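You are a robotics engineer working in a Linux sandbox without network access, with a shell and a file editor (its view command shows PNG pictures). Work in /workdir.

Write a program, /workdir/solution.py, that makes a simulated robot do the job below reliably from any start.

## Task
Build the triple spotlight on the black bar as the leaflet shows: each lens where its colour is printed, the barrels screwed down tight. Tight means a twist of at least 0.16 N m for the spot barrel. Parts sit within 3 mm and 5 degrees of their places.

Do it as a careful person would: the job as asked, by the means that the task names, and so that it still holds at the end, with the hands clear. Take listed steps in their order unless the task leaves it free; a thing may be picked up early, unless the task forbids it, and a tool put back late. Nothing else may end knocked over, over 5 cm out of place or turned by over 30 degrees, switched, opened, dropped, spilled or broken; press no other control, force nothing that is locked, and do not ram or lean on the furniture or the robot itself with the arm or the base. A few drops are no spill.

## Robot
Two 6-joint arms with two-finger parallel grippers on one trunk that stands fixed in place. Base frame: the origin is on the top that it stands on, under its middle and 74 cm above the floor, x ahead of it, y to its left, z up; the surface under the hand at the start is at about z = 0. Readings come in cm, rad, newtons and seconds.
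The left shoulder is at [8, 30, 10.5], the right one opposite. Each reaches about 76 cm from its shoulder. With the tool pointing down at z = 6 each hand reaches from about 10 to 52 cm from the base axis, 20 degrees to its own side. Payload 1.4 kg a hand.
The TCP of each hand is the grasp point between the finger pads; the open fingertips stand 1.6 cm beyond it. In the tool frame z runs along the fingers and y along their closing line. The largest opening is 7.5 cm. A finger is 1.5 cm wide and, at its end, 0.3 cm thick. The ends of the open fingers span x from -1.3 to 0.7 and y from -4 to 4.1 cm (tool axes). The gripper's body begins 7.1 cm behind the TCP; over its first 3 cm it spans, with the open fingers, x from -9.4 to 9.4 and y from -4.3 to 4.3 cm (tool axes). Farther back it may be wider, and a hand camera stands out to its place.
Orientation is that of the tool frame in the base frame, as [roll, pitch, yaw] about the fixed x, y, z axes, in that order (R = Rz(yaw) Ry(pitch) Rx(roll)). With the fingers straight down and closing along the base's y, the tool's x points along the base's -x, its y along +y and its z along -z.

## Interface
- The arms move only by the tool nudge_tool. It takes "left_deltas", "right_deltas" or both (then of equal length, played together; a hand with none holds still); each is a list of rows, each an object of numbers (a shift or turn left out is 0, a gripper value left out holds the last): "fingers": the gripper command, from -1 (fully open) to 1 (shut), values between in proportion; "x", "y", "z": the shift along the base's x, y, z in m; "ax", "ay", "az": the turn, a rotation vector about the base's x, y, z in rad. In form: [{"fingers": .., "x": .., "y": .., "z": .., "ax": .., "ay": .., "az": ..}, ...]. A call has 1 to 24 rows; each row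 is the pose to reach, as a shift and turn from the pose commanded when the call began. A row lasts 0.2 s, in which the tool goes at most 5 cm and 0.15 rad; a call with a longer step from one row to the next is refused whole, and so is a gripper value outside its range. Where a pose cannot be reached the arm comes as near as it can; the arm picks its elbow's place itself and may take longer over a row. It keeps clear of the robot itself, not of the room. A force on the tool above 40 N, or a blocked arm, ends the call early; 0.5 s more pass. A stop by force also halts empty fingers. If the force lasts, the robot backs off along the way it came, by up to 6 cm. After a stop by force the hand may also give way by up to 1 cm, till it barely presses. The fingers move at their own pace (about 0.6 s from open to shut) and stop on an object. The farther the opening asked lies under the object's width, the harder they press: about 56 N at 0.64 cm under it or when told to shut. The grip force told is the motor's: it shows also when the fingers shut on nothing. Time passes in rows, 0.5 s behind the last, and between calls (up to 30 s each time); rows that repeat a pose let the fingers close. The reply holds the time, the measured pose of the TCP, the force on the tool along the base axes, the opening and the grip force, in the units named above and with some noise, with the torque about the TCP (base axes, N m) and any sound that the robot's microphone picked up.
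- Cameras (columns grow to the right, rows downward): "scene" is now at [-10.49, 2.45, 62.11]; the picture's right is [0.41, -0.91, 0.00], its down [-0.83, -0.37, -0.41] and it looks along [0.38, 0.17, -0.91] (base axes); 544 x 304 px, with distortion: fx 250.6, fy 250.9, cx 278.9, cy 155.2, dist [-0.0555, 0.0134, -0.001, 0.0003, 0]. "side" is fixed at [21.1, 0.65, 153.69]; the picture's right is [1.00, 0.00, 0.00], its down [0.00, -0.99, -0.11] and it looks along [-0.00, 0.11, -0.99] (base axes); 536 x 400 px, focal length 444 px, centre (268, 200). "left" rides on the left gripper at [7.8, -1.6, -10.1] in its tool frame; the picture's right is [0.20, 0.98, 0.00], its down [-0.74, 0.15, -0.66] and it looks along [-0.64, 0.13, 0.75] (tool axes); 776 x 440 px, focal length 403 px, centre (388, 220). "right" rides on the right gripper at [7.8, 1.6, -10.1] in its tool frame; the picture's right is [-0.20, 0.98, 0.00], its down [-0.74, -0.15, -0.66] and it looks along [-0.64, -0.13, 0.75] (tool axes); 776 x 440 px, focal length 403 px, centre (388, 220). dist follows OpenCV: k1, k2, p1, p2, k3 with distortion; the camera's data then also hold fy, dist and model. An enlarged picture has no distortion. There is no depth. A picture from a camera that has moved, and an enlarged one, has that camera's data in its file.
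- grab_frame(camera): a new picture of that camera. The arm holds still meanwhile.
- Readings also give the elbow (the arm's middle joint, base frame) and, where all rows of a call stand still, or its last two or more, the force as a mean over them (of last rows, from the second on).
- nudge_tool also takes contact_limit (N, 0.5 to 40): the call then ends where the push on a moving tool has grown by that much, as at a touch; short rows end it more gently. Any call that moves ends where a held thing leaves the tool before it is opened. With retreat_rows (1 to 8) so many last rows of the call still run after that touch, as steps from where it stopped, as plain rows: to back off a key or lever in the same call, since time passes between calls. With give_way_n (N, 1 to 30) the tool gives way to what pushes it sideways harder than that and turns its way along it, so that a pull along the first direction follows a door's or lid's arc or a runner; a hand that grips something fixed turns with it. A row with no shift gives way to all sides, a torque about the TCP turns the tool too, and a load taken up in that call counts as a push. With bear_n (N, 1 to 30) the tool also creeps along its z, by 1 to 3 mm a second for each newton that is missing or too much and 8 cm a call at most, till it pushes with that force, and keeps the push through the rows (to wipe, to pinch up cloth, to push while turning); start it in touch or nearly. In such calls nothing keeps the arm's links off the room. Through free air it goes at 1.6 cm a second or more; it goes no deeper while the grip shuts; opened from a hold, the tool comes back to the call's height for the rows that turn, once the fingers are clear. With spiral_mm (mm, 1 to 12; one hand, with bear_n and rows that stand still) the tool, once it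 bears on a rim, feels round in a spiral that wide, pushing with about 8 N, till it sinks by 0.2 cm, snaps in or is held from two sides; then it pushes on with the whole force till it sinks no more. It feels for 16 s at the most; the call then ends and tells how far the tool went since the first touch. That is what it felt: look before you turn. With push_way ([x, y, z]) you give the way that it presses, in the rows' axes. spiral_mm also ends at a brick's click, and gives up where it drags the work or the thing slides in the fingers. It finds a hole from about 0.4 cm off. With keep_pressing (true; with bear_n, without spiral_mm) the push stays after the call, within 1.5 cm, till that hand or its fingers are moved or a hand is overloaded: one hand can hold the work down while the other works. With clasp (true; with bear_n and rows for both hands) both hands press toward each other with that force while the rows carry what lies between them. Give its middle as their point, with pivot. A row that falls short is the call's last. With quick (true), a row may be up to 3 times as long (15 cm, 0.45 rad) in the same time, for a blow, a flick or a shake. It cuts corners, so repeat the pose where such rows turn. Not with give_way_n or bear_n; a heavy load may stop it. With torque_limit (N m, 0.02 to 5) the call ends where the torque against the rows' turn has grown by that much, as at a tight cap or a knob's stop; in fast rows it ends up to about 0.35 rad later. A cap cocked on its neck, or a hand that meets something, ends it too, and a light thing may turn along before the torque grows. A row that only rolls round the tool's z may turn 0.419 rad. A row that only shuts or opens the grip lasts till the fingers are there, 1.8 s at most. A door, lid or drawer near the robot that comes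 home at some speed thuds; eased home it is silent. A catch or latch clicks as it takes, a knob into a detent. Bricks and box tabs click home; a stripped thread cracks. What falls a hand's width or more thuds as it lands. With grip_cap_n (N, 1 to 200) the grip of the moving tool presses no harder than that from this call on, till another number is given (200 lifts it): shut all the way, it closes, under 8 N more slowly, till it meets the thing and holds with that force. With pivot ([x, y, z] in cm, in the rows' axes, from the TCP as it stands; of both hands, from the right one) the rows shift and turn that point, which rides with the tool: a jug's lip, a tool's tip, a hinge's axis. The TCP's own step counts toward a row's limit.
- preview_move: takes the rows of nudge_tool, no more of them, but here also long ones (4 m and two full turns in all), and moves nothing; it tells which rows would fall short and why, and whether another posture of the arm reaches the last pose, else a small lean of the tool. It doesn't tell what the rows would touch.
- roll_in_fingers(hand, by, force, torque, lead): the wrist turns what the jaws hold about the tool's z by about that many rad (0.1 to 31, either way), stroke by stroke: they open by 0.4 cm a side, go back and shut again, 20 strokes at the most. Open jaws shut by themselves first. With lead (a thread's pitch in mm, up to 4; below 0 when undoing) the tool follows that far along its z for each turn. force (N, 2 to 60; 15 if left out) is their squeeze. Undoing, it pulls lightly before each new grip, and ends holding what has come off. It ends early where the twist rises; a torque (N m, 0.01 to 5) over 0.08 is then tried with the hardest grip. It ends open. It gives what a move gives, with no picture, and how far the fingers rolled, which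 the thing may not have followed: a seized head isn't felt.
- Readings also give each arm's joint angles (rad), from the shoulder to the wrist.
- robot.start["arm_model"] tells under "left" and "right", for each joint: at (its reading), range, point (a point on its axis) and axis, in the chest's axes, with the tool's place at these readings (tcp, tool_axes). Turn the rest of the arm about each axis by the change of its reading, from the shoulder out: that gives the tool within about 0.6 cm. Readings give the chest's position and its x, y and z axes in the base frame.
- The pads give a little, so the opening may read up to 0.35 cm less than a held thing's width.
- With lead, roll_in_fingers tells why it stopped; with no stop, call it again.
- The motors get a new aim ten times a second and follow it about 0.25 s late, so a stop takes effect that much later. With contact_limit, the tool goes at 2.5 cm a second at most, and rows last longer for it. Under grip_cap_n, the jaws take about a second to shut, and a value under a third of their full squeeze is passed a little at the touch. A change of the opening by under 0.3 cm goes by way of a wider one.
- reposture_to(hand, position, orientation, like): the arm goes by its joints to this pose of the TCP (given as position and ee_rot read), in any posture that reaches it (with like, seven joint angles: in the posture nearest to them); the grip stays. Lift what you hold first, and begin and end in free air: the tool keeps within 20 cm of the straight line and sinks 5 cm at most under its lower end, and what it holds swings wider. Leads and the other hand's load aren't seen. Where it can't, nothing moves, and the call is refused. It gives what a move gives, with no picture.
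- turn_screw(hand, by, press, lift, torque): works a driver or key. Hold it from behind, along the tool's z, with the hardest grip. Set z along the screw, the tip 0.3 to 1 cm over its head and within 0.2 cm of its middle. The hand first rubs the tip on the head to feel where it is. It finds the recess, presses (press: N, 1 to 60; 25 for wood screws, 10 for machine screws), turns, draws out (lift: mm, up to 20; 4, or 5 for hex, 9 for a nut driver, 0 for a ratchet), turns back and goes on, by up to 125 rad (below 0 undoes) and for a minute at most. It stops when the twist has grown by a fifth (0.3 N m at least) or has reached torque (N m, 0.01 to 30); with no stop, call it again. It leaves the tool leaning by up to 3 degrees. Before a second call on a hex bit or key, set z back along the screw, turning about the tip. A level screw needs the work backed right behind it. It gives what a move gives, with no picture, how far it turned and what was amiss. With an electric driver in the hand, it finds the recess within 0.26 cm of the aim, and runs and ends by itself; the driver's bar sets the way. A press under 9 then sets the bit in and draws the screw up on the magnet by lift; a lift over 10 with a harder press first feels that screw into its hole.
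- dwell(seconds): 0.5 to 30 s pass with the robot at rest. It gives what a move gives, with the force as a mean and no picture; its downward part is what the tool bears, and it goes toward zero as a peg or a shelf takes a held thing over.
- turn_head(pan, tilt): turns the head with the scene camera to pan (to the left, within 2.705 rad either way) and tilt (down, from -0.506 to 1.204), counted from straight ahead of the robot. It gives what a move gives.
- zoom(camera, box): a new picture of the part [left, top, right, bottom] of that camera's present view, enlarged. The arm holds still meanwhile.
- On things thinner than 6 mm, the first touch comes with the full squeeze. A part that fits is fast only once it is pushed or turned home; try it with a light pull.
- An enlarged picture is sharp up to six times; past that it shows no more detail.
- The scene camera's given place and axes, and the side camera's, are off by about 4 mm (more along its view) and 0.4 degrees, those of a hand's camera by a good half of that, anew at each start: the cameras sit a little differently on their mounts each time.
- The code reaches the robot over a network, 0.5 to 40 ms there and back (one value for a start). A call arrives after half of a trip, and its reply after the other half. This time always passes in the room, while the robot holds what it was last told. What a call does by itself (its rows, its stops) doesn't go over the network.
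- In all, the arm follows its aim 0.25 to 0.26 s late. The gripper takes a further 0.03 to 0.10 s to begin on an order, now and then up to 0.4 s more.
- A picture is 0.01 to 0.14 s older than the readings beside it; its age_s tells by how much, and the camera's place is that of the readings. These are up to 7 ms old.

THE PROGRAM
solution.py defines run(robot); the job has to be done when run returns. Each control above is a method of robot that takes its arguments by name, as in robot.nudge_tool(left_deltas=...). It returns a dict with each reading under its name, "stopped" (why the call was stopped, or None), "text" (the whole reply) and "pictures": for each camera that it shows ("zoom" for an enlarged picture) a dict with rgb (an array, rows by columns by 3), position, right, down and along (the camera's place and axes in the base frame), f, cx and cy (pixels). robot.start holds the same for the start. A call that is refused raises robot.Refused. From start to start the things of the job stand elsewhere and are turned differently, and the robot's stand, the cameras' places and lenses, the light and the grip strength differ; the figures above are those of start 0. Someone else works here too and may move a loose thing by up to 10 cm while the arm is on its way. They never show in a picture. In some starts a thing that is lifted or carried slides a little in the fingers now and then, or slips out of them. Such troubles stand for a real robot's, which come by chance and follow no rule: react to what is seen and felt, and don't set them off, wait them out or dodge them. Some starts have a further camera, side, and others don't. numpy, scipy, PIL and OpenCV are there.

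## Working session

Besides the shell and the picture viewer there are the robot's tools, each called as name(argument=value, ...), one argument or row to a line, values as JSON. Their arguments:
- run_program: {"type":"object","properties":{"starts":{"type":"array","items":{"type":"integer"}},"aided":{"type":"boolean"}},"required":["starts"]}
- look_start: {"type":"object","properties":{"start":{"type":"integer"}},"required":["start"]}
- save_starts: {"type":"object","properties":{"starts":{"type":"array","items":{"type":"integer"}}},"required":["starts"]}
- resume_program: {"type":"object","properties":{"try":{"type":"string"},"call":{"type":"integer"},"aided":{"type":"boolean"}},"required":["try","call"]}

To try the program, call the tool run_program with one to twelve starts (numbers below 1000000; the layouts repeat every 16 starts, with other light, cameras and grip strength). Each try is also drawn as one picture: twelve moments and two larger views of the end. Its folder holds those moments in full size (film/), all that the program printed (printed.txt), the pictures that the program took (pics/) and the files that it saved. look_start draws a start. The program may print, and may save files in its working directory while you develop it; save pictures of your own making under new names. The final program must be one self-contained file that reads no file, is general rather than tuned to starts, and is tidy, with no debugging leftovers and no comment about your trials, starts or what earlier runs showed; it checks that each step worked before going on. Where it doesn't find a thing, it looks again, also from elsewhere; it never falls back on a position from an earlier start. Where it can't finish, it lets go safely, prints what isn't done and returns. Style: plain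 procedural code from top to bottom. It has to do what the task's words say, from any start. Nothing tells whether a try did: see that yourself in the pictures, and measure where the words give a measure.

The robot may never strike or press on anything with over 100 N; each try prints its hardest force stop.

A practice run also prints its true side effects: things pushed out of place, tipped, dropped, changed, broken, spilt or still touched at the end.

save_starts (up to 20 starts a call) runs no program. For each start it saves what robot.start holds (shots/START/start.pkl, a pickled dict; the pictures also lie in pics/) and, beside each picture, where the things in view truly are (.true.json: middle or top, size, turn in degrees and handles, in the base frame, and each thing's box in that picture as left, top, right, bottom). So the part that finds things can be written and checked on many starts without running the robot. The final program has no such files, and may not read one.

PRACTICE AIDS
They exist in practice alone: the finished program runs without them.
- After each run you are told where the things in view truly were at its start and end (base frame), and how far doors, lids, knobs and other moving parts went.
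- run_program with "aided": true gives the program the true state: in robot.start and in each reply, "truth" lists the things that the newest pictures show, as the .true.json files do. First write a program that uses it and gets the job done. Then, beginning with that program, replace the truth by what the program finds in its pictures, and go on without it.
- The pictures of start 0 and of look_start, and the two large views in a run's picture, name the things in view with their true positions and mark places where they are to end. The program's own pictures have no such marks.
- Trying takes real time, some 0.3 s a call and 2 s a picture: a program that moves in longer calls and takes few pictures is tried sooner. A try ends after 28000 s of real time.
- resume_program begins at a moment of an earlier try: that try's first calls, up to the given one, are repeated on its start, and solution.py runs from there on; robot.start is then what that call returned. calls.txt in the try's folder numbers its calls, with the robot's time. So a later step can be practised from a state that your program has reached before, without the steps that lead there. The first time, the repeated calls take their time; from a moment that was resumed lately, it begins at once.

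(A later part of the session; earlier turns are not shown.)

```bash
cd /workdir; cat src/40_move.py src/50_plan.py
```

```text
# ---------------------------------------------------------------- moving

def take_readings(reply):
    for hand in HANDS:
        angles = np.array(reply[hand + "_joint angles"])[[0, 1, 3, 4, 5, 6]] - [0, 0, 0, 0, np.pi / 2, 0]
        ARMS[hand].update(read=angles * READING_SIGNS[hand], width=reply[hand + "_grip_width"],
                          twist=reply[hand + "_wrist_torque"][2])
    return reply


def camera_pose(picture):
    left, _, right = np.linalg.svd(np.array([picture["right"], picture["down"], picture["along"]]).T)
    return pose(picture["position"], left @ right)


def set_up_arms(robot):
    """read: the joints' readings; command: what they were last told; slant and rise: the readings' error."""
    for hand in HANDS:
        points = np.array(robot.start["arm_model"][hand]["point"]) + robot.start["chest position"]
        ARMS[hand] = dict(shoulder=np.array([points[0, 0], points[0, 1], points[1, 2]]), slant=np.zeros(3),
                          rise=0.0, way=np.ones(6), fingers=-1.0, held=None)
    take_readings(robot.start)
    for hand in HANDS:
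        arm, picture = ARMS[hand], robot.start["pictures"][hand]
        arm["command"] = arm["read"].copy()
        arm["drawn mount"] = inverse(tool_now(hand)) @ camera_pose(picture)
        arm["mount"] = arm["drawn mount"].copy()


def lag(way):
    return np.where(way > 0, LAG_RISING, -LAG_FALLING)


def send(robot, hand, commands, **options):
    """Plays joint commands as rows of the tool's pose, splitting those that are too long."""
    arm = ARMS[hand]
    steps, last = [], arm["command"]
    for command in commands:
        change = inverse(read_pose(hand, last)) @ read_pose(hand, command)
        count = int(max(np.linalg.norm(change[:3, 3]) / 4.5, np.linalg.norm(turn_vector(change)) / 0.135)) + 1
        steps += list(np.linspace(last, command, count + 1)[1:])
        last = command
    for first in range(0, len(steps), 24):
        origin, rows = read_pose(hand, arm["command"]), []
        for command in steps[first:first + 24]:
            tool = read_pose(hand, command)
            values = np.r_[(tool - origin)[:3, 3] / 100, turn_vector(tool @ inverse(origin)), arm["fingers"]]
            rows.append(dict(zip(("x", "y", "z", "ax", "ay", "az", "fingers"), values.tolist())))
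        reply = take_readings(robot.nudge_tool(**{hand + "_deltas": rows}, **options))
        arm["command"] = arm["read"].copy() if reply["stopped"] else command
        if reply["stopped"]:
            break
    return reply


def follow(robot, hand, path, free=True, **options):
    """Leads the joints along a path, each command running ahead by the joint's friction.

    In free air, whatever a joint misses at the end corrects the record of its command.
    """
    arm = ARMS[hand]
    commands, last, run_up = [], arm["read"], np.zeros(6)
    for joints in list(path) + [path[-1]] * 2:
        aim = np.clip(joints, LOW + 0.03, HIGH - 0.03)
        way = np.where(np.abs(aim - last) > 1e-5, np.sign(aim - last), arm["way"])
        run_up = np.where(way == arm["way"], run_up, 0) + np.abs(aim - last)
        commands.append(aim + lag(way))
        arm["way"], last = way, aim
    reply = send(robot, hand, commands, **options)
    if arm["held"] and arm["width"] < arm["held"]["width"] - 1.0:
        kind, arm["held"] = arm["held"]["kind"], None
        raise Setback("a %s slipped out of the %s hand" % (kind, hand))
    if free and reply["stopped"]:
        raise Setback("the %s arm was stopped: %s" % (hand, reply["stopped"]))
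    if free:
        miss = arm["read"] - last
        small = np.clip(miss, -0.006, 0.006)
        arm["command"] = arm["command"] + miss - small * np.where(run_up > 0.012, 0.4, 1.0)
    return reply


def nearest_joints(hand, tool):
    """Joints for the pose, leaning the tool outward as little as the arm's reach demands."""
    side = turn([0, 0, bearing(hand, tool[:3, 3])]) @ [0, -1.0, 0]
    for tilt in np.arange(0, 1.0, 0.01):
        joints = joints_for(hand, about(tool[:3, 3], turn(side * tilt)) @ tool)
        if joints is not None and joints[3] < HIGH[3] - 0.035:
            return joints
    raise Setback("a place is out of the %s arm's reach" % hand)


def straight(hand, start, end, step=2.0):
    twist = turn_vector(end @ inverse(start))
    shift = (end - start)[:3, 3]
    count = int(max(np.linalg.norm(shift) / step, np.linalg.norm(twist) / (0.05 * step))) + 1
    return [nearest_joints(hand, pose(start[:3, 3] + share * shift, turn(share * twist) @ start[:3, :3]))
            for share in np.linspace(0, 1, count + 1)[1:]]


def glide(robot, hand, tool, step=2.0, **options):
    return follow(robot, hand, straight(hand, tool_now(hand), tool, step), **options)


def run_in(hand, tool, height):
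    """A path that ends by coming straight down, with every joint last moving the same way each time."""
    top = raised(tool, height)
    above, final = nearest_joints(hand, top), nearest_joints(hand, tool)
    back = above - np.where(final - above < -1e-4, -1, 1) * [0.012, 0.016, 0.016, 0.02, 0.02, 0.02]
    path = straight(hand, tool_now(hand), tool_pose(hand, back))
    return path + list(np.linspace(back, above, 4)) + straight(hand, top, tool, 0.25)


def settle(robot, hand, tool, height=0.8):
    return follow(robot, hand, run_in(hand, tool, height))


def sink_by(robot, hand, depth, **options):
    """Goes on straight down from a run-in, keeping the commands' lead over the joints."""
    arm, tool = ARMS[hand], tool_now(hand)
    path = straight(hand, tool, raised(tool, -depth), 0.25)
    return send(robot, hand, [joints + arm["command"] - arm["read"] for joints in path + path[-1:]], **options)


def relax(robot, hand):
    """Takes the load off what the hand presses on."""
    send(robot, hand, [ARMS[hand]["read"]] * 2)


def lift(robot, hand, height):
    glide(robot, hand, raised(tool_now(hand), height), 0.8)


def set_opening(robot, hand, width, **options):
    ARMS[hand]["fingers"] = float(np.clip(1 - width / 3.75, -1, 1))
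    return send(robot, hand, [ARMS[hand]["command"]] * 3, **options)


class Setback(Exception):
    """A step did not work; it may be tried again from a fresh look."""


# ---------------------------------------------------------------- looking with a hand's camera

def enlarged(robot, camera, middle, half_height):
    """A picture of part of the camera's view, which has no distortion."""
    size = np.array(robot.start["pictures"][camera]["rgb"].shape[1::-1], float)
    half = size / size[1] * np.clip(half_height, size[1] / 12, size[1] / 2)
    middle = np.clip(middle, half, size - half)
    box = np.round(np.r_[middle - half, middle + half]).astype(int).tolist()
    picture = robot.zoom(camera=camera, box=box)["pictures"]["zoom"]
    return dict(rgb=picture["rgb"], pose=camera_pose(picture), f=picture["f"],
                centre=np.array([picture["cx"], picture["cy"]]))


def hand_view(robot, hand, point=None, radius=100.0):
    """A picture from the hand that shows so many cm around the point."""
    arm, lens = ARMS[hand], robot.start["pictures"][hand]
    whole = dict(pose=tool_now(hand) @ arm["mount"], f=lens["f"], centre=np.array([lens["cx"], lens["cy"]]))
    point = whole["pose"][:3, 3] + 15 * whole["pose"][:3, 2] if point is None else point
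    view = enlarged(robot, hand, project(whole, point), radius * pixels_per_cm(whole, point))
    joints = read_joints(hand, view["pose"] @ inverse(arm["drawn mount"]))
    if joints is not None and np.abs(joints - arm["read"]).max() < 0.05:
        arm["read"] = joints
    return aim_view(view, hand)


def aim_view(view, hand):
    tool = tool_now(hand)
    view.update(pose=tool @ ARMS[hand]["mount"], tool=tool, width=ARMS[hand]["width"])
    return view


def level(hand, view, placed, yaw=None):
    """Corrects the arm's readings so that a thing seen stands upright on the table; gives its pose then."""
    arm, point = ARMS[hand], tool_now(hand)[:3, 3]
    rotation = turn(unit(np.cross(placed[:3, 2], UP)) * lean_of(placed))
    if yaw is not None:
        rotation = turn([0, 0, wrapped(yaw - yaw_of(rotation @ placed[:3, :3]))]) @ rotation
    placed = about(point, rotation) @ placed
    slant = turn([0, 0, -bearing(hand, point)]) @ turn_vector(rotation @ slant_at(hand, point))
    rise = arm["rise"] - placed[2, 3]
    if np.linalg.norm(slant) > 0.22 or abs(rise) > 2.5:
        raise Setback("a sighting does not fit the %s arm's readings" % hand)
    arm.update(slant=slant, rise=rise)
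    aim_view(view, hand)
    return raised(placed, -placed[2, 3])


def calibrate_mount(robot, hand):
    """Finds how the camera really sits on the hand from the outline of the open fingers."""
    arm = ARMS[hand]
    tool = tool_now(hand)
    view = hand_view(robot, hand, carry(tool, (0, 0, -1)), 5.0)
    del view["tool"]
    group = [("fingers", np.eye(4))]
    seen = search_shift(view, visible_edges(view, group, tool), 0.8, 0.9) @ tool
    seen, confirmed = fit_edges(view, group, seen, (0.3, 0.006, 0.006))
    if confirmed > 0.6:
        arm["mount"] = inverse(seen) @ view["pose"]
    return confirmed > 0.6


# ---------------------------------------------------------------- choosing grasps and ways that are clear

def extent(kind):
    """A part's radius and height."""
    solids = PARTS[kind]["solids"]
    return solids[0][0], 3.6 if kind == "sink" else solids[-1][2]


def open_width(kind):
    return min(7.5, 2 * extent(kind)[0] + 2.2)


def hand_points(width):
    """Points on the fingers, the gripper's body and the camera, in the tool frame."""
    points = [np.array(list(itertools.product((6.2, 7.8, 9.4), (-3.2, -1.6, 0, 1.6, 3.2), (-8.2, -11.5))))]
    points.append(np.array(list(itertools.product(np.linspace(-9.4, 1.5, 6), np.linspace(-4.3, 4.3, 5), (-7.1, -14)))))
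    for side in (-1, 1):
        corners = finger_points(width, side)
        for a, b in ((0, 1), (1, 2), (2, 3), (3, 4), (2, 5), (4, 5), (5, 8), (6, 7), (7, 8)):
            points.append(np.linspace(corners[a], corners[b], 5))
    return np.vstack(points)


def robot_columns(working):
    """Standing cylinders (x, y, radius, top) for the head's leaning mast, the idle arm and the other one's base."""
    columns = [(2.0, 0.0, 5.5, 1.5)] + [(1.5 - 0.25 * z, 0.0, 3.2, z + 4.0) for z in range(0, 40, 4)]
    return columns + [(*ARMS[hand]["shoulder"][:2], *((4.8, 8.0) if hand == working else (7.0, 45.0)))
                      for hand in HANDS]


def columns_of(world, hand, without=None):
    """The same for all that stands on the table, except for one loose thing or one stack."""
    columns = robot_columns(hand)
    columns += [(*thing["pose"][:2, 3], *extent(thing["kind"])) for thing in world["loose"] if thing is not without]
    if world["bar"] is not None:
        columns += [(*carry(world["bar"], (x, 0, 0))[:2], 4.6, BAR_TOP) for x in np.linspace(-13, 13, 9)]
        for x, stack in zip(SEATS, world["stacks"]):
            top = PARTS[stack[-1]]["seat"] + extent(stack[-1])[1] if stack else COLLAR_TOP
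            if stack is not without:
                columns.append((*carry(world["bar"], (x, 0, 0))[:2], 2.8 if "barrel" in stack else 2.4, top))
    return np.array(columns)


def clearances(points, columns):
    sideways = np.hypot(points[:, :1] - columns[:, 0], points[:, 1:2] - columns[:, 1]) - columns[:, 2]
    return np.maximum(sideways, points[:, 2:] - columns[:, 3]).min(1)


def gap_to_upper_arm(hand, joints, points):
    offsets = (points - ARMS[hand]["shoulder"]) @ turn([0, 0, joints[0]]) - [2.0, 0, 0]
    along = np.array([np.sin(joints[1]), 0, np.cos(joints[1])])
    return np.linalg.norm(offsets - np.clip(offsets @ along, 0, 26.4)[:, None] * along, axis=1).min() - 4.0


def overhang(world, points):
    return sample(world["overhang"], (points[None, :, :2] - MAP_LOW)[..., ::-1] + 0.5)[0]


def crowding(world, hand, joints, points, columns):
    """How near the hand comes to things: a cost, and the least gap. What stands past the bare table may lean back."""
    points = carry(tool_pose(hand, joints), points)
    gap = min(clearances(points, columns).min(), gap_to_upper_arm(hand, joints, points))
    beyond = overhang(world, points) + 2.0
    cost = 0.12 * max(0.0, beyond.max()) + 0.5 * max(0.0, (beyond - 0.4 * points[:, 2]).max())
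    return cost + 1.5 * max(0.0, 1.6 - gap) ** 2, gap


def strain(world, hand, tools, points, columns):
    """What speaks against working at these poses: little room for the joints or around the hand."""
    costs = []
    for tool in tools:
        joints = joints_for(hand, tool)
        if joint_room(joints) < 0.04:
            return np.inf
        cost, gap = crowding(world, hand, joints, points, columns)
        if gap < 0.2:
            return np.inf
        costs.append(cost + 12 * max(0.0, 0.16 - joint_room(joints)) + 0.1 * abs(joints[5]))
    return max(costs)


def grasp_pose(kind, position, heading, tilt):
    """The tool's pose with the pads' ends on the part's axis and their lowest corner at the part's grip height."""
    rotation = pointing(heading, tilt)
    across = np.clip(0.05 + 0.6 * tilt, -0.2, 0.3)
    corner = FINGER_INNER[0 if tilt > 0 else 1, 0]
    point = position + UP * (PARTS[kind]["tip"] + (corner - across) * np.sin(tilt))
    return pose(point - rotation @ [across, 0, 1.48], rotation)


def grasp_costs(world, hand, kind, position, without, rise):
    """The strain of each tilt and heading at a place and so far above it. After setbacks the choice varies."""
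    points, columns = hand_points(open_width(kind)), columns_of(world, hand, without)
    columns = columns[np.linalg.norm(columns[:, :2] - position[:2], axis=1) < 26]
    columns = np.vstack([columns, robot_columns(hand)[:1]])
    costs = np.full((len(TILTS), len(HEADINGS)), np.inf)
    for (i, tilt), (j, heading) in itertools.product(enumerate(TILTS), enumerate(HEADINGS)):
        tool = grasp_pose(kind, position, heading, tilt)
        costs[i, j] = strain(world, hand, (tool, raised(tool, rise)), points, columns) + abs(tilt)
    return costs + 0.4 * min(world["setbacks"], 3) * np.random.default_rng(world["setbacks"]).random(costs.shape)


def seat_position(world, kind, seat):
    return carry(world["bar"], (SEATS[seat], 0, PARTS[kind]["seat"]))


def seat_costs(world, hand, kind, seat):
    """The same at a seat. Looking along the bar, the camera would see little of it past a barrel."""
    position, rise = seat_position(world, kind, seat), PARTS[kind]["depth"] + 1.2
    blindness = (0.6 if kind == "barrel" else 0.1) * np.cos(HEADINGS - yaw_of(world["bar"])) ** 2
    return grasp_costs(world, hand, kind, position, world["stacks"][seat], rise) + 8 * TILTS[:, None] ** 2 + blindness


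def cheapest(start, end, steps=None):
    """The best grasp for a move: its cost, tilt and the headings at both ends, so many steps apart if given."""
    steps = range(len(HEADINGS)) if steps is None else steps
    costs = np.array([start + np.roll(end, -step, axis=1) for step in steps])
    k, i, j = np.unravel_index(costs.argmin(), costs.shape)
    return dict(cost=costs[k, i, j], tilt=TILTS[i], heading=HEADINGS[j], end_heading=HEADINGS[j] + HEADINGS[1] * steps[k])


def free_spots(world, hands, without=None, count=4):
    """Bare places on the table that lie well for these hands."""
    places = level_grid((6, -60), (50, 60), 2.0, 0.0).reshape(-1, 3)
    room = np.minimum(clearances(places, columns_of(world, None, without)), -overhang(world, places) - 2)
    costs = np.maximum(0, 7.5 - room) ** 2 + np.where(room < 4, np.inf, 0)
    for hand in hands:
        costs += 0.15 * np.maximum(0, np.abs(np.linalg.norm((places - ARMS[hand]["shoulder"])[:, :2], axis=1) - 28) - 8) ** 2
    spots = []
    for index in np.argsort(costs):
        if len(spots) < count and costs[index] < np.inf and all(np.linalg.norm(places[index] - s) > 7 for s in spots):
            spots.append(places[index])
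    return spots


def direct_move(world, thing, start, end):
    steps = None
    if thing["kind"] in KEYED:
        step = int(round((yaw_of(world["bar"]) - yaw_of(thing["pose"])) / HEADINGS[1]))
        steps = (step, step + len(HEADINGS) // 2)
    return cheapest(start, end, steps)


def choose_move(world, kind, things, hands):
    """The next move of one of these things: to a seat, or first to a spot from which it is easier to fit."""
    seats = [seat for seat, stack in enumerate(world["stacks"]) if kind not in stack]
    at_seat = {(hand, seat): seat_costs(world, hand, kind, seat) for hand in HANDS for seat in seats}
    moves, at_spot = [], []
    for thing, hand in itertools.product(things, hands):
        start = grasp_costs(world, hand, kind, thing["pose"][:3, 3], thing, 2.5)
        for seat in [seat for seat in seats if thing["colour"] in (None, world["colours"][seat])]:
            move = dict(thing=thing, hand=hand, seat=seat, spot=None, **direct_move(world, thing, start, at_seat[hand, seat]))
            moves.append(move)
            if move["cost"] < 3 or start.min() == np.inf:
                continue
            at_spot = at_spot or [(spot, {side: grasp_costs(world, side, kind, spot, None, 2.5) for side in HANDS})
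                                  for spot in free_spots(world, HANDS) + free_spots(world, hands[:1], count=1)]
            for spot, costs in at_spot:
                onward = min(cheapest(costs[side], at_seat[side, seat])["cost"] for side in HANDS)
                relay = cheapest(start, costs[hand])
                moves.append({**move, **relay, "spot": spot, "cost": relay["cost"] + onward + 2 + 3 * thing["relays"]})

    def best(thing, seat):
        fitting = [move for move in moves if move["thing"] is thing and move["seat"] == seat]
        return min(fitting, key=lambda move: move["cost"], default=dict(cost=np.inf))

    count = min(len(things), len(seats))
    plans = [[best(thing, seat) for thing, seat in zip(some, order)]
             for some in itertools.combinations(things, count) for order in itertools.permutations(seats, count)]
    plan = min(plans, key=lambda plan: sum(min(move["cost"], 1e3) for move in plan))
    move = min(plan, key=lambda move: move["cost"])
    if move["cost"] == np.inf:
        raise Setback("no %s can be taken to the bar" % kind)
    return move


def cruising_height(hand):
    """The TCP's height at which the hand and its load pass over everything."""
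    held = ARMS[hand]["held"]
    return 14.5 + (PARTS[held["kind"]]["tip"] if held else 0)


def at_least(tool, height):
    return raised(tool, max(0.0, height - tool[2, 3]))


def swing_over(hand, start, end, radius):
    """A way between two poses at cruising height, the arm being drawn in to the radius while it swings."""
    stops = []
    for tool in (start, end):
        offset = (tool[:3, 3] - ARMS[hand]["shoulder"]) * [1, 1, 0]
        stops.append(pose(-unit(offset) * max(0.0, np.linalg.norm(offset) - radius)) @ tool)
    stops = [nearest_joints(hand, tool) for tool in (start, *stops, end)]
    path = []
    for first, last in zip(stops, stops[1:]):
        length = np.linalg.norm((tool_pose(hand, last) - tool_pose(hand, first))[:3, 3])
        for joints in np.linspace(first, last, int(max(length / 3.2, np.abs(last - first).max() / 0.11)) + 2)[1:]:
            path.append(nearest_joints(hand, at_least(tool_pose(hand, joints), cruising_height(hand))))
    return path


def travel(robot, world, hand, tool):
    """Rises, swings over on the clearest way and comes down to the pose."""
    now, points, columns = tool_now(hand), hand_points(7.5), columns_of(world, hand)
    start, end = at_least(now, cruising_height(hand)), at_least(tool, cruising_height(hand))
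    ways = [swing_over(hand, start, end, radius) for radius in (99, 44, 38, 32, 26, 20)]
    way = min(ways, key=lambda way: sum(crowding(world, hand, joints, points, columns)[0] ** 2 + 0.01 for joints in way))
    follow(robot, hand, straight(hand, now, start, 2.5) + way + straight(hand, end, tool))


def around_shoulder(hand, swing, radius, turned=0.0):
    """A pose at a safe height; the swing and the hand's turn count outward."""
    side = np.sign(ARMS[hand]["shoulder"][1])
    position = ARMS[hand]["shoulder"] * [1, 1, 0] + turn([0, 0, side * swing]) @ [radius, 0, 0]
    return pose(position + UP * max(17.0, cruising_height(hand)), pointing(side * (swing + turned)))


def park(robot, world, hand):
    place = around_shoulder(hand, 1.05, 19.0)
    if np.linalg.norm(tool_now(hand) - place) > 3:
        travel(robot, world, hand, place)
```

```bash
cd /workdir; cat src/60_map.py src/80_run.py dev/trace.py dev/devlog.py dev/ctx.sh
```

```text
# ---------------------------------------------------------------- mapping the table

def alone(kind):
    return [(kind, np.eye(4))]


def assembly(world, without=None):
    """The bar and all that is fitted to it, as a rigid group; one (seat, kind) may be left out."""
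    return alone("bar") + [(kind, pose((SEATS[seat], 0, PARTS[kind]["seat"])))
                           for seat, stack in enumerate(world["stacks"]) for kind in stack if (seat, kind) != without]


def sweep(robot, pans, dips):
    """Enlarged pictures from the head, side by side and one below the other."""
    lens, views = robot.start["pictures"]["scene"], []
    for pan in pans:
        robot.turn_head(pan=pan, tilt=1.01)
        for dip in dips:
            middle = np.array([lens["cx"], lens["cy"] + lens["f"] * np.tan(dip)])
            views.append(enlarged(robot, "scene", middle, 0.22 * lens["f"]))
    return views


def head_view(robot, point, radius):
    """A picture from the head that shows so many cm around the point."""
    robot.turn_head(pan=float(np.arctan2(point[1], point[0] + 10)), tilt=1.01)
    picture = robot.grab_frame(camera="scene")["pictures"]["scene"]
    whole = dict(pose=camera_pose(picture), f=picture["f"], centre=np.array([picture["cx"], picture["cy"]]))
    return enlarged(robot, "scene", project(whole, point), radius * pixels_per_cm(whole, point))


def read_colours(world, view):
    warmth = printed_warmth(view, world["bar"])
    if world["colours"] is None and max(warmth) > 0.06 and min(warmth) < -0.06:
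        world["colours"] = [("blue", "white", "amber")[rank] for rank in np.argsort(np.argsort(warmth))]


def find_bar(robot, world, views):
    guesses, group = [spot_bar(views)], assembly(world)
    if world["bar"] is not None:
        half_turns = np.round(wrapped(yaw_of(world["bar"]) - yaw_of(guesses[0])) / np.pi)
        guesses = [guesses[0] @ upright((0, 0, 0), np.pi * half_turns), world["bar"]]
    for bar in guesses:
        view = head_view(robot, carry(bar, (0, 0, 3)), 14)
        bar = search_shift(view, visible_edges(view, group, bar), 2.0, 0.5) @ bar
        bar, confirmed = fit_edges(view, group, bar, (0.7, 0.01, 0.04), reach=0.4)
        if confirmed > CONFIRMED:
            world["bar"] = upright(bar[:3, 3] * [1, 1, 0], yaw_of(bar))
            return read_colours(world, view)
    raise Setback("the bar was not found")


def loose_parts(world, view):
    """The parts in a picture that stand on the bare table, and not on the bar."""
    solids = [solid for kind, local in assembly(world) for solid in solids_of(kind, world["bar"] @ local)]
    things = []
    for thing in spot_parts(view):
        top = carry(thing["pose"], [(0, 0, PARTS[thing["kind"]]["face"][1])])
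        if overhang(world, top)[0] < 1.5 and not hidden(top, view["pose"][:3, 3], solids, 0.0)[0]:
            things.append(dict(thing, pose=search_yaw(view, thing["kind"], thing["pose"]), relays=0))
    return things


def label(thing):
    return thing["kind"], thing["colour"]


def missing(world):
    """The parts still to be fitted whose places are not known."""
    wanted = Counter((kind, colour if kind == "lens" else None)
                     for stack, colour in zip(world["stacks"], world["colours"]) for kind in PARTS if kind not in stack)
    return wanted - Counter(map(label, world["loose"] + [arm["held"] for arm in ARMS.values() if arm["held"]]))


def add_unknown(world, things):
    """Adds those things to the map that are not in it yet."""
    for thing in things:
        if all(distance(thing, known) > (5.5 if label(known) == label(thing) else 3.5) for known in world["loose"]):
            world["loose"].append(thing)


def make_way(robot, world, hand):
    park(robot, world, HANDS[1 - HANDS.index(hand)])


def look_for_colours(robot, world):
    for hand, seat in itertools.product(HANDS, range(len(SEATS))):
        place = carry(world["bar"], (SEATS[seat], 0, 18))
        tool = pose(place, pointing(bearing(hand, place)))
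        if world["colours"] is None and joint_room(joints_for(hand, raised(tool, -8))) > 0.1:
            make_way(robot, world, hand)
            travel(robot, world, hand, tool)
            view = hand_view(robot, hand)
            if sight_bar(world, hand, view, seat, 2.5, assembly(world)):
                read_colours(world, view)
    if world["colours"] is None:
        raise Setback("the colours on the bar could not be read")


def survey(robot, world):
    """Maps the table from the head. A part that does not show is taken from the last map, or sought by hand."""
    for hand in HANDS:
        park(robot, world, hand)
    views = sweep(robot, np.linspace(-1.2, 1.2, 5) + 0.2 * np.sin(2.0 * world["setbacks"]), (-0.29, 0.0, 0.29))
    world["overhang"] = overhang_map(world["first views"] + views)
    find_bar(robot, world, views)
    earlier = world["loose"] or distinct([thing for view in world["first views"] for thing in loose_parts(world, view)])
    world["loose"] = distinct([thing for view in views for thing in loose_parts(world, view)])
    look_for_colours(robot, world)
    for thing in earlier:
        if label(thing) in missing(world):
            add_unknown(world, [thing])
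    for lookout, hand in itertools.product(LOOKOUTS, HANDS):
        if missing(world) and not ARMS[hand]["held"]:
            make_way(robot, world, hand)
            travel(robot, world, hand, around_shoulder(hand, *lookout))
            add_unknown(world, loose_parts(world, hand_view(robot, hand)))


# ---------------------------------------------------------------- the job

def get_ready(robot, world):
    """Looks at the sides of the table, which the parked arms will hide, and checks the hands' cameras."""
    world["first views"] = sweep(robot, (1.15, -1.15), (-0.29, 0.0))
    for hand in HANDS:
        for swing in (0.0, 0.35, 0.7):
            glide(robot, hand, around_shoulder(hand, swing, 22.0), 3.0)
            if calibrate_mount(robot, hand):
                break


def next_step(robot, world, kind):
    """Does the next thing for this kind of part; tells whether all of them are done."""
    for seat, stack in enumerate(world["stacks"]):
        if "barrel" in stack and not world["tight"][seat]:
            screw_down(robot, world, seat)
            return False
    if all(kind in stack for stack in world["stacks"]):
        return True
    for _ in range(4):
        things = [thing for thing in world["loose"] if thing["kind"] == kind]
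        move = choose_move(world, kind, things, HANDS)
        if approach(robot, world, move):
            break
    pick_up(robot, world, move)
    if move["spot"] is None:
        mount(robot, world, move["hand"], move["seat"])
    else:
        set_down(robot, world, move["hand"], move["spot"])
    return False


def withdraw(robot, world):
    """Takes both hands up and out of the way, the empty ones open."""
    for hand in HANDS:
        arm = ARMS[hand]
        relax(robot, hand)
        if not arm["held"] and arm["width"] < 6.0:
            set_opening(robot, hand, min(7.5, max(6.2, arm["width"] + 2.0)))
        glide(robot, hand, at_least(tool_now(hand), cruising_height(hand)), 1.0)
    for hand in HANDS:
        park(robot, world, hand)


def empty_hands(robot, world):
    """Sets whatever a hand still holds down on the bare table."""
    for hand in HANDS:
        held = ARMS[hand]["held"]
        if held:
            points, columns, options = hand_points(open_width(held["kind"])), columns_of(world, hand), []
            for spot, yaw in itertools.product(free_spots(world, [hand]), HEADINGS):
                tool = upright(spot, yaw) @ inverse(held["pose"])
                options.append((strain(world, hand, (tool, raised(tool, 2.5)), points, columns), yaw, spot))
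            cost, held["end_yaw"], spot = min(options, key=lambda option: option[0], default=(np.inf, 0.0, None))
            if cost == np.inf:
                raise Setback("there is no room to set a %s down" % held["kind"])
            set_down(robot, world, hand, spot)


def report(world):
    undone = ["%s at seat %d" % (kind, seat + 1)
              for kind in PARTS for seat, stack in enumerate(world["stacks"]) if kind not in stack]
    undone += ["tightening at seat %d" % (seat + 1) for seat, tight in enumerate(world["tight"]) if not tight]
    print("Not done: " + ", ".join(undone) if undone else "The spotlight is built and its barrels are tight.")


def run(robot):
    set_up_arms(robot)
    world = dict(loose=[], bar=None, colours=None, stacks=[[], [], []], tight=[False] * 3, setbacks=0,
                 overhang=np.full((1, 1), -10, np.float32))
    get_ready(robot, world)
    mapped = False
    for kind in PARTS:
        while world["setbacks"] < 6:
            try:
                if not mapped:
                    withdraw(robot, world)
                    survey(robot, world)
                    empty_hands(robot, world)
                    mapped = True
                fitted = sum(map(len, world["stacks"])) + sum(world["tight"])
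                if next_step(robot, world, kind):
                    break
                if sum(map(len, world["stacks"])) + sum(world["tight"]) > fitted:
                    world["setbacks"] = 0
            except (Setback, robot.Refused) as setback:
                print("Looking again, as %s." % setback)
                world["setbacks"], mapped = world["setbacks"] + 1, False
                for arm in ARMS.values():
                    arm.update(slant=np.zeros(3), rise=0.0)
    try:
        withdraw(robot, world)
        empty_hands(robot, world)
        withdraw(robot, world)
    except (Setback, robot.Refused) as setback:
        print("The hands could not be cleared, as %s." % setback)
    report(world)


# ---- dev tracing
import time as _time, traceback as _tb
np.set_printoptions(precision=2, suppress=True, linewidth=200)
_T = dict(f=open('trace.txt', 'w'), robot=None, depth=0, n=0, view=None, items=[], tag='', t0=_time.time(), simt=0)
def _log(*a): print('%4d' % (_T['robot']._n if _T['robot'] else 0), ' ' * _T['depth'], *a, file=_T['f'], flush=True)
def _pv(T): return np.r_[T[:3, 3] * 10, np.degrees(turn_vector(T))].round(1)
def _bias(h): return np.r_[np.degrees(ARMS[h]['slant']), ARMS[h]['rise'] * 10].round(1)
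def _flush():
    if _T['view'] is not None:
        im = _T['view']['rgb'][:, :, ::-1].copy()
        for key, (px, c) in _T['items'].items():
            col = (0, 255, 0) if key == 'bar' else (0, 0, 255)
            for q in px: cv2.circle(im, (int(q[0] * 16 - 8), int(q[1] * 16 - 8)), 18, col, -1, cv2.LINE_AA, 4)
        cv2.putText(im, ' '.join('%s %.2f' % (k, c) for k, (p, c) in _T['items'].items()), (3, 34), 0, .6, (0, 255, 255), 2)
        cv2.imwrite('o%04d.jpg' % _T['vn'], im, [cv2.IMWRITE_JPEG_QUALITY, 85])
    _T['view'] = None
_fit0 = fit_edges
def fit_edges(view, group, placed, spread, blockers=(), reach=0.25):
    P, c = _fit0(view, group, placed, spread, blockers, reach)
    if _T['view'] is not view: _flush(); _T.update(view=view, items={}, vn=_T['robot']._n)
    _T['items'][group[0][0]] = (project(view, visible_edges(view, group, P, blockers)[:, :3]), c)
    _T.setdefault('confs', []).append('%s %.2f' % (group[0][0], c))
    return P, c
def _confs():
    s = ','.join(_T.get('confs', [])); _T['confs'] = []; return '[' + s + ']'
def _wrap(name, before=None, after=None):
    fn = globals()[name]
    def w(*a, **k):
        pre = before(*a, **k) if before else None
        if isinstance(pre, str): _log(name, pre)
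        _T['depth'] += 1
        try: r = fn(*a, **k)
        except Setback as e:
            _log('!!', name, e, _confs()); _flush(); raise
        finally: _T['depth'] -= 1
        if after: _log(name, *after(r, pre, *a, **k))
        return r
    globals()[name] = w
def _said(r): return [l for l in r['text'].split('\n') if l and not l.startswith(('left_', 'right_', 'left j', 'right j', 'chest', 'head', 'time', 'Picture', 'picture'))]
_send0 = send
def send(robot, hand, commands, **o):
    r = _send0(robot, hand, commands, **o); _T['simt'] = r['time']
    s = _said(r)
    if r['stopped'] or s or 'torque_limit' in o: _log('send', hand, o, 'F', r[hand + '_force'], 'M', r[hand + '_wrist_torque'], r['stopped'] or '', s or '')
    return r
_wrap('survey', lambda *a: '', lambda r, p, robot, w: (_confs(), w['colours'], _pv(w['bar']), [(t['kind'], *t['pose'][:2, 3].round().astype(int).tolist()) for t in w['loose']], dict(missing(w))))
_wrap('calibrate_mount', None, lambda r, p, robot, h: (h, r, _confs()))
_wrap('approach', lambda robot, w, m: '%s %s at %s seat %d spot %s cost %.1f tilt %g head %.2f->%.2f  t=%.0f real=%.0f' % (m['hand'], label(m['thing']), m['thing']['pose'][:2, 3].round(1), m['seat'], m['spot'], m['cost'], m['tilt'], m['heading'], m['end_heading'], _T['simt'], _time.time() - _T['t0']), lambda r, *a: (r,))
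_wrap('sight_loose', lambda robot, h, t, *a: t['pose'].copy(), lambda r, p, robot, h, t, *a: (r, _confs(), 'change', _pv(inverse(p) @ t['pose']), 'bias', _bias(h)))
_wrap('grip', None, lambda r, p, robot, h, *k: (r, ARMS[h]['width']))
_wrap('measure', lambda robot, w, h, *a: (w['bar'].copy(), ARMS[h]['held']['pose'].copy()), lambda r, p, robot, w, h, *a: (_confs(), 'rel', _pv(r), 'inhand', _pv(inverse(p[1]) @ ARMS[h]['held']['pose']), 'bar', _pv(inverse(p[0]) @ w['bar'])[:2], 'bias', _bias(h)))
_wrap('inspect', None, lambda r, p, robot, w, h, seat, kind, *a: (_confs(), _pv(pose((-SEATS[seat], 0, -PARTS[kind]['seat'])) @ r), 'bias', _bias(h)))
_wrap('sink_by', lambda robot, h, d, **k: tool_now(h)[2, 3], lambda r, p, robot, h, d, **k: ('%.2f went %.2f' % (d, p - tool_now(h)[2, 3]), 'F', r[h + '_force']))
for _n in ('pick_up', 'mount', 'set_down', 'screw_down', 'withdraw'): _wrap(_n, lambda *a: '')
_wrap('plan_strokes', None, lambda r, *a: (r[0], r[1], len(r[2])))
_wrap('stroke', None, lambda r, p, robot, h, g, snug: (snug, r, [(t['yaw'], t['centre'][2]) for t in robot._last.get('truth', []) if t['name'] == 'spot barrel' and t['centre'][2] > 4]))
_run0 = run
def run(robot):
    robot = _Log(robot); _T['robot'] = robot
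    try: _run0(robot)
    except Exception: _log(_tb.format_exc()); raise
    finally: _flush(); _log('end t=%.0f real=%.0f' % (_T['simt'], _time.time() - _T['t0']))


class _Log:
    def __init__(self, robot):
        import pickle
        self._r = robot; self.start = robot.start; self.Refused = robot.Refused
        self._f = open('log.pkl', 'wb'); self._p = pickle; self._n = 0
        self._put('start', {}, robot.start)
    def _put(self, name, kw, r):
        q = dict(r)
        if 'pictures' in q:
            q['pictures'] = {k: dict(v, rgb=cv2.imencode('.jpg', v['rgb'][:, :, ::-1], [cv2.IMWRITE_JPEG_QUALITY, 97, cv2.IMWRITE_JPEG_SAMPLING_FACTOR, cv2.IMWRITE_JPEG_SAMPLING_FACTOR_444])[1]) for k, v in q['pictures'].items()}
        self._p.dump((name, kw, q), self._f); self._f.flush()
    def note(self, tag, **kw):
        self._p.dump(('note', tag, kw), self._f); self._f.flush()
    def __getattr__(self, name):
        fn = getattr(self._r, name)
        def call(**kw):
            import time; t = time.time(); r = fn(**kw); self._n += 1; self._last = r; self._put(name, kw, dict(r, real=(t, time.time()))); return r
        return call
#!/bin/bash
# ctx.sh dir from to [width]
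awk -v a=$2 -v b=$3 '$1>=a && $1<=b' /workdir/runs/$1/trace.txt | cut -c1-${4:-190}
```

```bash
cd /workdir; cat src/70_handle.py; cat dev/vis.py dev/sv.py
```

```text
# ---------------------------------------------------------------- picking up and setting down

def fit_part(view, kind, placed, reach, spread, yaw_reach=0.0):
    """Seeks a part within the reach of where it is expected; gives its pose and how well the picture confirms it."""
    placed = search_shift(view, visible_edges(view, alone(kind), placed), reach, min(reach, 1.5)) @ placed
    placed, confirmed = fit_edges(view, alone(kind), placed, spread, reach=min(0.25, reach / 2))
    if yaw_reach:
        placed = search_yaw(view, kind, placed, yaw_reach)
        placed, confirmed = fit_edges(view, alone(kind), placed, spread, reach=0.12)
    return placed, confirmed


def sight_loose(robot, hand, thing, reach, spread):
    """Brings a loose part's pose up to date from a close picture; tells whether the part is there."""
    radius, height = extent(thing["kind"])
    view = hand_view(robot, hand, carry(thing["pose"], (0, 0, 0.6 * height)), radius + 0.25 * height + reach + 0.2)
    placed, confirmed = fit_part(view, thing["kind"], thing["pose"], reach, spread, np.pi / 2)
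    if confirmed > CONFIRMED:
        thing["pose"] = level(hand, view, placed)
    return confirmed > CONFIRMED


def forget(world, thing):
    world["loose"] = [other for other in world["loose"] if other is not thing]


def grasp_of(move):
    return grasp_pose(move["thing"]["kind"], move["thing"]["pose"][:3, 3], move["heading"], move["tilt"])


def approach(robot, world, move):
    """Takes the hand over the part and looks; tells whether the move still suits what it sees."""
    hand, thing = move["hand"], move["thing"]
    planned = dict(thing)
    make_way(robot, world, hand)
    ARMS[hand]["fingers"] = 1 - open_width(thing["kind"]) / 3.75
    travel(robot, world, hand, grasp_of(move) @ pose((0, 0, -9)))
    seen = loose_parts(world, hand_view(robot, hand))
    for other in seen:
        if label(other) == label(thing) and distance(other, planned) < 3.5:
            thing["pose"] = other["pose"]
    if not sight_loose(robot, hand, thing, 2.5, (2, 0.06, 1)):
        forget(world, thing)
        raise Setback("a %s is no longer where it was" % thing["kind"])
    count = len(world["loose"])
    add_unknown(world, seen)
    turned = wrapped(yaw_of(thing["pose"]) - yaw_of(planned["pose"]), np.pi) if thing["kind"] in KEYED else 0.0
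    return distance(thing, planned) < 2.0 and abs(turned) < 0.15 and len(world["loose"]) == count


def grip(robot, hand, kind, force=FIRM_GRIP):
    """Shuts the fingers; tells whether they hold something as wide as that kind of part."""
    set_opening(robot, hand, 0.0, grip_cap_n=force)
    return -0.5 < ARMS[hand]["width"] - 2 * extent(kind)[0] < 0.3


def pick_up(robot, world, move):
    hand, thing = move["hand"], move["thing"]
    arm, kind = ARMS[hand], thing["kind"]
    above = extent(kind)[1] - PARTS[kind]["tip"] + 0.5
    for height, reach, spread in [(above, 0.8, (1, 0.02, 0.1))] + [(0.0, 0.4, (1, 0.01, 0.05))] * 4:
        settle(robot, hand, raised(grasp_of(move), height))
        if not sight_loose(robot, hand, thing, reach, spread):
            raise Setback("a %s was lost from sight" % kind)
        miss = (tool_now(hand) - grasp_of(move))[:3, 3]
        if np.linalg.norm(miss[:2]) < 0.2 and abs(miss[2]) < 0.1:
            break
    if not grip(robot, hand, kind):
        raise Setback("the fingers missed a %s" % kind)
    forget(world, thing)
    arm["held"] = dict(thing, pose=inverse(tool_now(hand)) @ thing["pose"], width=arm["width"],
                       end_yaw=yaw_of(thing["pose"]) + move["end_heading"] - move["heading"])
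    lift(robot, hand, 2.5)


def let_go(robot, hand):
    """Opens the fingers without any load on them; gives the part with its pose."""
    arm = ARMS[hand]
    held, arm["held"] = arm["held"], None
    relax(robot, hand)
    thing = dict(held, pose=tool_now(hand) @ held["pose"])
    set_opening(robot, hand, open_width(held["kind"]))
    return thing


def set_down(robot, world, hand, spot):
    held = ARMS[hand]["held"]
    tool = upright(spot, held["end_yaw"]) @ inverse(held["pose"])
    make_way(robot, world, hand)
    travel(robot, world, hand, raised(tool, 9.0))
    add_unknown(world, loose_parts(world, hand_view(robot, hand)))
    if clearances(spot[None], columns_of(world, hand))[0] < 3.5:
        raise Setback("the spot chosen for a %s is taken" % held["kind"])
    settle(robot, hand, raised(tool, 1.2))
    for _ in range(6):
        height = tool_now(hand)[2, 3]
        sink_by(robot, hand, 0.7)
        if height - tool_now(hand)[2, 3] < 0.3:
            break
    thing = let_go(robot, hand)
    world["loose"].append(dict(thing, pose=upright(thing["pose"][:3, 3] * [1, 1, 0], yaw_of(thing["pose"])),
                               relays=thing["relays"] + 1))
    lift(robot, hand, extent(held["kind"])[1] + 1.0)


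# ---------------------------------------------------------------- fitting a part

def sight_bar(world, hand, view, seat, reach, group, blockers=()):
    """Brings the bar's pose up to date, seeking it within the reach; tells whether the picture confirms it."""
    bar = world["bar"]
    middle = carry(bar, (SEATS[seat], 0, max(local[2, 3] for _, local in group) + 1.0))
    edges = visible_edges(view, group, bar, blockers)
    shift = search_shift(view, edges[np.linalg.norm(edges[:, :2] - middle[:2], axis=1) < 5.5], reach, min(reach, 1.8))
    bar = shift @ bar
    if reach > 1:
        bar = search_turn(view, visible_edges(view, group, bar, blockers), carry(shift, middle), 0.1) @ bar
    spread = (2, 0.05, 0.08) if reach > 1 else (0.5, 0.01, 0.01)
    bar, confirmed = fit_edges(view, group, bar, spread, blockers, 0.4 if reach > 1 else 0.25)
    if confirmed > CONFIRMED:
        world["bar"] = level(hand, view, bar, yaw_of(world["bar"]))
    return confirmed > CONFIRMED


def sight_held(hand, view):
    """Brings the held part's pose in the hand up to date; it may have slid in the fingers."""
    held = ARMS[hand]["held"]
    expected = view["tool"] @ held["pose"]
    placed, confirmed = fit_part(view, held["kind"], expected, 0.3, (0.3, 0.02, 0.05))
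    if confirmed < 0.65:
        placed, confirmed = max((placed, confirmed), fit_part(view, held["kind"], expected, 1.5, (1, 0.2, 0.2), 0.3),
                                key=lambda fit: fit[1])
    if confirmed < CONFIRMED:
        raise Setback("a %s does not show in the fingers" % held["kind"])
    held["pose"] = inverse(view["tool"]) @ placed
    return placed


def seat_pose(world, kind, seat, yaw):
    """The pose of a fitted part, as near to the yaw as its key allows."""
    place = world["bar"] @ pose((SEATS[seat], 0, PARTS[kind]["seat"]))
    yaw = wrapped(yaw - yaw_of(place))
    return place @ upright((0, 0, 0), np.round(yaw / np.pi) * np.pi if kind in KEYED else yaw)


def fitting_pose(world, hand, seat, height):
    """The tool's pose with the held part so high over its seat."""
    held = ARMS[hand]["held"]
    return raised(seat_pose(world, held["kind"], seat, held["end_yaw"]), height) @ inverse(held["pose"])


def measure(robot, world, hand, seat, reach=0.3):
    """Looks at the held part and the bar; gives the part's pose as seen from its seat."""
    held = ARMS[hand]["held"]
    kind = held["kind"]
    middle = carry(tool_now(hand) @ held["pose"], (0, 0, extent(kind)[1] / 2 - 0.8))
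    for reach in (reach, 2.5):
        view = hand_view(robot, hand, middle, 100.0 if reach > 1 or kind == "barrel" else 4.5)
        if sight_bar(world, hand, view, seat, reach, assembly(world), [(kind, sight_held(hand, view))]):
            return inverse(seat_pose(world, kind, seat, held["end_yaw"])) @ tool_now(hand) @ held["pose"]
    raise Setback("the bar is no longer where it was")


def line_up(robot, world, hand, seat, height, within):
    """Brings the held part to hang so high over its seat; gives its pose from there and whether it is in line."""
    for _ in range(4):
        settle(robot, hand, fitting_pose(world, hand, seat, height))
        offset = measure(robot, world, hand, seat)
        if np.linalg.norm(offset[:2, 3]) < within and lean_of(offset) < 0.04 and abs(yaw_of(offset)) < 0.035:
            break
    return offset


def slide_in(robot, world, hand, seat):
    """Lets the held part down into its seat, feeling for the way in if it stands on the rim."""
    arm = ARMS[hand]
    depth = PARTS[arm["held"]["kind"]]["depth"]
    for attempt in range(4):
        offset = line_up(robot, world, hand, seat, depth + 0.3, 0.06)
        if attempt % 2:
            send(robot, hand, [arm["command"]] * 4, bear_n=8, spiral_mm=3, push_way=[0, 0, -1])
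            arm["command"] = nearest_joints(hand, raised(tool_now(hand), -0.8))
        else:
            sink_by(robot, hand, offset[2, 3] - depth + 0.6)
        offset = measure(robot, world, hand, seat)
        for _ in range(2):
            if 0.06 < offset[2, 3] < depth - 0.2:
                sink_by(robot, hand, offset[2, 3] + 0.4)
                offset = measure(robot, world, hand, seat)
        if offset[2, 3] < 0.15:
            return
        relax(robot, hand)
        lift(robot, hand, depth + 1.0 - offset[2, 3])
    raise Setback("a %s would not go into its seat" % arm["held"]["kind"])


def slip_over(robot, world, hand, seat):
    """Lowers the held barrel over the stack, stage by stage, until it rests on the thread."""
    depth = PARTS["barrel"]["depth"]
    offset = line_up(robot, world, hand, seat, depth + 0.5, 0.12)
    sink_by(robot, hand, offset[2, 3] - depth + 1.0)
    if measure(robot, world, hand, seat)[2, 3] > depth - 0.5:
        raise Setback("a barrel would not go over its lens")
    glide(robot, hand, fitting_pose(world, hand, seat, 3.5), 0.5)
    measure(robot, world, hand, seat)
    for _ in range(3):
        offset = line_up(robot, world, hand, seat, 1.5, 0.08)
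        sink_by(robot, hand, offset[2, 3] + 0.1)
        offset = measure(robot, world, hand, seat)
        if offset[2, 3] < 0.7 and lean_of(offset) < 0.05:
            return
        relax(robot, hand)
    raise Setback("a barrel would not go onto its thread")


def inspect(robot, world, hand, seat, kind, local, reach=0.5):
    """Looks at the uppermost part on a seat, expected at that pose on the bar; gives the pose that it has there."""
    for reach in (reach, 2.5):
        view = hand_view(robot, hand, carry(world["bar"] @ local, (0, 0, 0)), 100 if reach > 1 or kind == "barrel" else 5.5)
        if sight_bar(world, hand, view, seat, reach, assembly(world, (seat, kind)) + [(kind, local)]):
            placed, confirmed = fit_part(view, kind, world["bar"] @ local, 0.6, (0.4, 0.06, 0.06))
            if confirmed > CONFIRMED and sight_bar(world, hand, view, seat, 0.1, assembly(world, (seat, kind)), [(kind, placed)]):
                return inverse(world["bar"]) @ fit_part(view, kind, world["bar"] @ local, 0.6, (0.4, 0.06, 0.06))[0]
    raise Setback("a %s does not show on the bar" % kind)


def mount(robot, world, hand, seat):
    """Fits the held part, lets go and checks that it sits; if it does not, takes it again."""
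    arm = ARMS[hand]
    kind = arm["held"]["kind"]
    over = fitting_pose(world, hand, seat, PARTS[kind]["depth"] + 3.5)
    travel(robot, world, hand, over @ pose((0, 5.0 if kind == "barrel" else 0.0, 0)))
    measure(robot, world, hand, seat, 2.5)
    for _ in range(3):
        (slip_over if kind == "barrel" else slide_in)(robot, world, hand, seat)
        in_hand = arm["held"]["pose"]
        thing = let_go(robot, hand)
        lift(robot, hand, 1.5)
        local = inspect(robot, world, hand, seat, kind, inverse(world["bar"]) @ thing["pose"])
        offset = inverse(seat_pose(world, kind, seat, thing["end_yaw"])) @ world["bar"] @ local
        if np.linalg.norm(offset[:2, 3]) < 0.25 and offset[2, 3] < (0.75 if kind == "barrel" else 0.2) and lean_of(offset) < 0.07:
            world["stacks"][seat].append(kind)
            return
        settle(robot, hand, world["bar"] @ local @ inverse(in_hand))
        if not grip(robot, hand, kind):
            break
        arm["held"] = dict(thing, pose=in_hand)
        lift(robot, hand, 1.5)
    raise Setback("a %s does not sit as it should" % kind)


# ---------------------------------------------------------------- screwing a barrel down

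def plan_strokes(world, seat):
    """The hand and the tilt with which the barrel is turned best, and the headings along a stroke."""
    options = []
    for hand in HANDS:
        costs = grasp_costs(world, hand, "barrel", seat_position(world, "barrel", seat), world["stacks"][seat], 2.0)
        for steps in range(3, 25, 3):
            worst = np.max([np.roll(costs, step, axis=1) for step in range(steps + 1)], axis=0) + 8 * TILTS[:, None] ** 2
            i, j = np.unravel_index(worst.argmin(), worst.shape)
            options.append((worst[i, j] + 15 / steps, hand, TILTS[i], HEADINGS[j], steps))
    cost, hand, tilt, first, steps = min(options)
    if cost == np.inf:
        raise Setback("a barrel is out of reach")
    return hand, tilt, first - 0.95 * HEADINGS[1] * np.arange(steps + 1)


def stroke(robot, hand, grasps, snug):
    """Grips the barrel, turns it along these poses while pressing it down lightly, lets go and turns back.

    A snug barrel is gripped firmly and turned step by step until it is tight. Returns the greatest twist read.
    """
    if not grip(robot, hand, "barrel", FIRM_GRIP if snug else LIGHT_GRIP):
        raise Setback("the fingers missed a barrel")
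    path = [nearest_joints(hand, raised(tool, -0.5)) for tool in grasps]
    twist, passed = 0.0, 1
    while passed < (min(len(path), 8) if snug else len(path)) and twist < TIGHT_TWIST:
        piece = np.linspace(path[passed - 1], path[passed], 3)[1:] if snug else path[1:]
        for part in np.array_split(piece, 2):
            if twist < TIGHT_TWIST:
                follow(robot, hand, part, free=False)
                twist = max(twist, ARMS[hand]["twist"])
        passed = passed + 1 if snug else len(path)
    relax(robot, hand)
    set_opening(robot, hand, 7.5)
    follow(robot, hand, [nearest_joints(hand, tool) for tool in grasps[passed - 2::-1]])
    return twist


def screw_down(robot, world, seat):
    hand, tilt, headings = plan_strokes(world, seat)
    local = pose((SEATS[seat], 0, PARTS["barrel"]["seat"] + 0.3))

    def grasps():
        return [grasp_pose("barrel", carry(world["bar"], local[:3, 3]), heading, tilt) for heading in headings]

    make_way(robot, world, hand)
    ARMS[hand]["fingers"] = -1.0
    travel(robot, world, hand, raised(grasps()[0], 4.0))
    local = inspect(robot, world, hand, seat, "barrel", local, 2.5)
    twist, tight = 0.0, False
    for _ in range(int(45 / (headings[0] - headings[-1]))):
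        for _ in range(3):
            if np.linalg.norm((tool_now(hand) - grasps()[0])[:3, 3]) > 0.35:
                settle(robot, hand, grasps()[0])
                local = inspect(robot, world, hand, seat, "barrel", local)
        snug = twist > SNUG_TWIST
        twist = stroke(robot, hand, grasps(), snug)
        local = inspect(robot, world, hand, seat, "barrel", local)
        tight = snug and twist >= TIGHT_TWIST
        if tight:
            break
    if not tight or local[2, 3] > PARTS["barrel"]["seat"] + 0.28 or lean_of(local) > 0.06:
        raise Setback("a barrel is not down and tight")
    world["tight"][seat] = True


import numpy as np, json, cv2
from scipy.spatial.transform import Rotation as Rot
from scipy import ndimage as ndi
from scipy.optimize import least_squares
def load(f):
    f=f[:-4] if f.endswith('.png') else f
    p=json.load(open(f+'.json'))
    for k in ('position','right','down','along','dist'):
        if k in p: p[k]=np.array(p[k],float)
    p['rgb']=cv2.imread(f+'.png')[:,:,::-1].copy()
    return p
def axes(p): 
    R=np.array([p['right'],p['down'],p['along']]); u,s,v=np.linalg.svd(R); return u@v
def proj(p,P):
    d=(np.asarray(P,float)-p['position'])@axes(p).T
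    x=d[...,0]/d[...,2]; y=d[...,1]/d[...,2]
    if 'dist' in p:
        k1,k2,p1,p2,k3=p['dist']; r2=x*x+y*y; k=1+r2*(k1+r2*(k2+r2*k3))
        x,y=x*k+2*p1*x*y+p2*(r2+2*x*x), y*k+p1*(r2+2*y*y)+2*p2*x*y
    return np.stack([p['cx']+p['f']*x,p['cy']+p.get('fy',p['f'])*y],-1)
def rect(p,c,z,half,res):
    g=np.arange(-half,half+1e-6,res)
    X,Y=np.meshgrid(-g,-g,indexing='ij')
    P=np.stack([c[0]+X,c[1]+Y,np.full(X.shape,z)],-1)
    uv=proj(p,P).astype(np.float32)-0.5
    return cv2.remap(p['rgb'],uv[...,0],uv[...,1],cv2.INTER_CUBIC)
import pickle
def readlog(f):
    out=[]
    with open(f,'rb') as fh:
        while True:
            try: out.append(pickle.load(fh))
            except (EOFError,pickle.UnpicklingError): break
    return out
def pic(r,k=None):
    k=k or list(r['pictures'])[0]
    p=dict(r['pictures'][k]); p['rgb']=cv2.imdecode(p['rgb'],1)[:,:,::-1].copy(); return p
import sys; sys.path.insert(0,'/workdir/dev')
import glob, numpy as np, cv2
from vis import readlog, pic
def lib():
    g={}
    exec('\n'.join(open(f).read() for f in sorted(glob.glob('/workdir/src/*.py'))),g); return g
NAMES={'heat sink':'sink','led module':'led','reflector cup':'cup','spot barrel':'barrel'}
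def load_survey(d,L):
    log=readlog(d+'/log.pkl'); tiles=[];hands=[];T={}
    for i,(n,k,r) in enumerate(log):
        if n=='zoom':
            p=pic(r); v=dict(rgb=p['rgb'],pose=L['camera_pose'](p),f=p['f'],centre=np.array([p['cx'],p['cy']]),truth=r.get('truth',[]))
            nx=log[i+1] if i+1<len(log) else ('','',{})
            if nx[0]=='note' and nx[1]=='tile': tiles.append(v)
            if nx[0]=='note' and nx[1]=='view': v.update(nx[2]); hands.append(v)
        if n!='note':
            for t in r.get('truth',[]): T[(t['name'],tuple(t['centre']))]=t
    return dict(tiles=tiles,hands=hands,truth=list(T.values()),start=log[0][2])
def dirs(): return sorted(glob.glob('/workdir/runs/018_*')+glob.glob('/workdir/runs/019_*'),key=lambda d:int(d.split('start')[1]))
```

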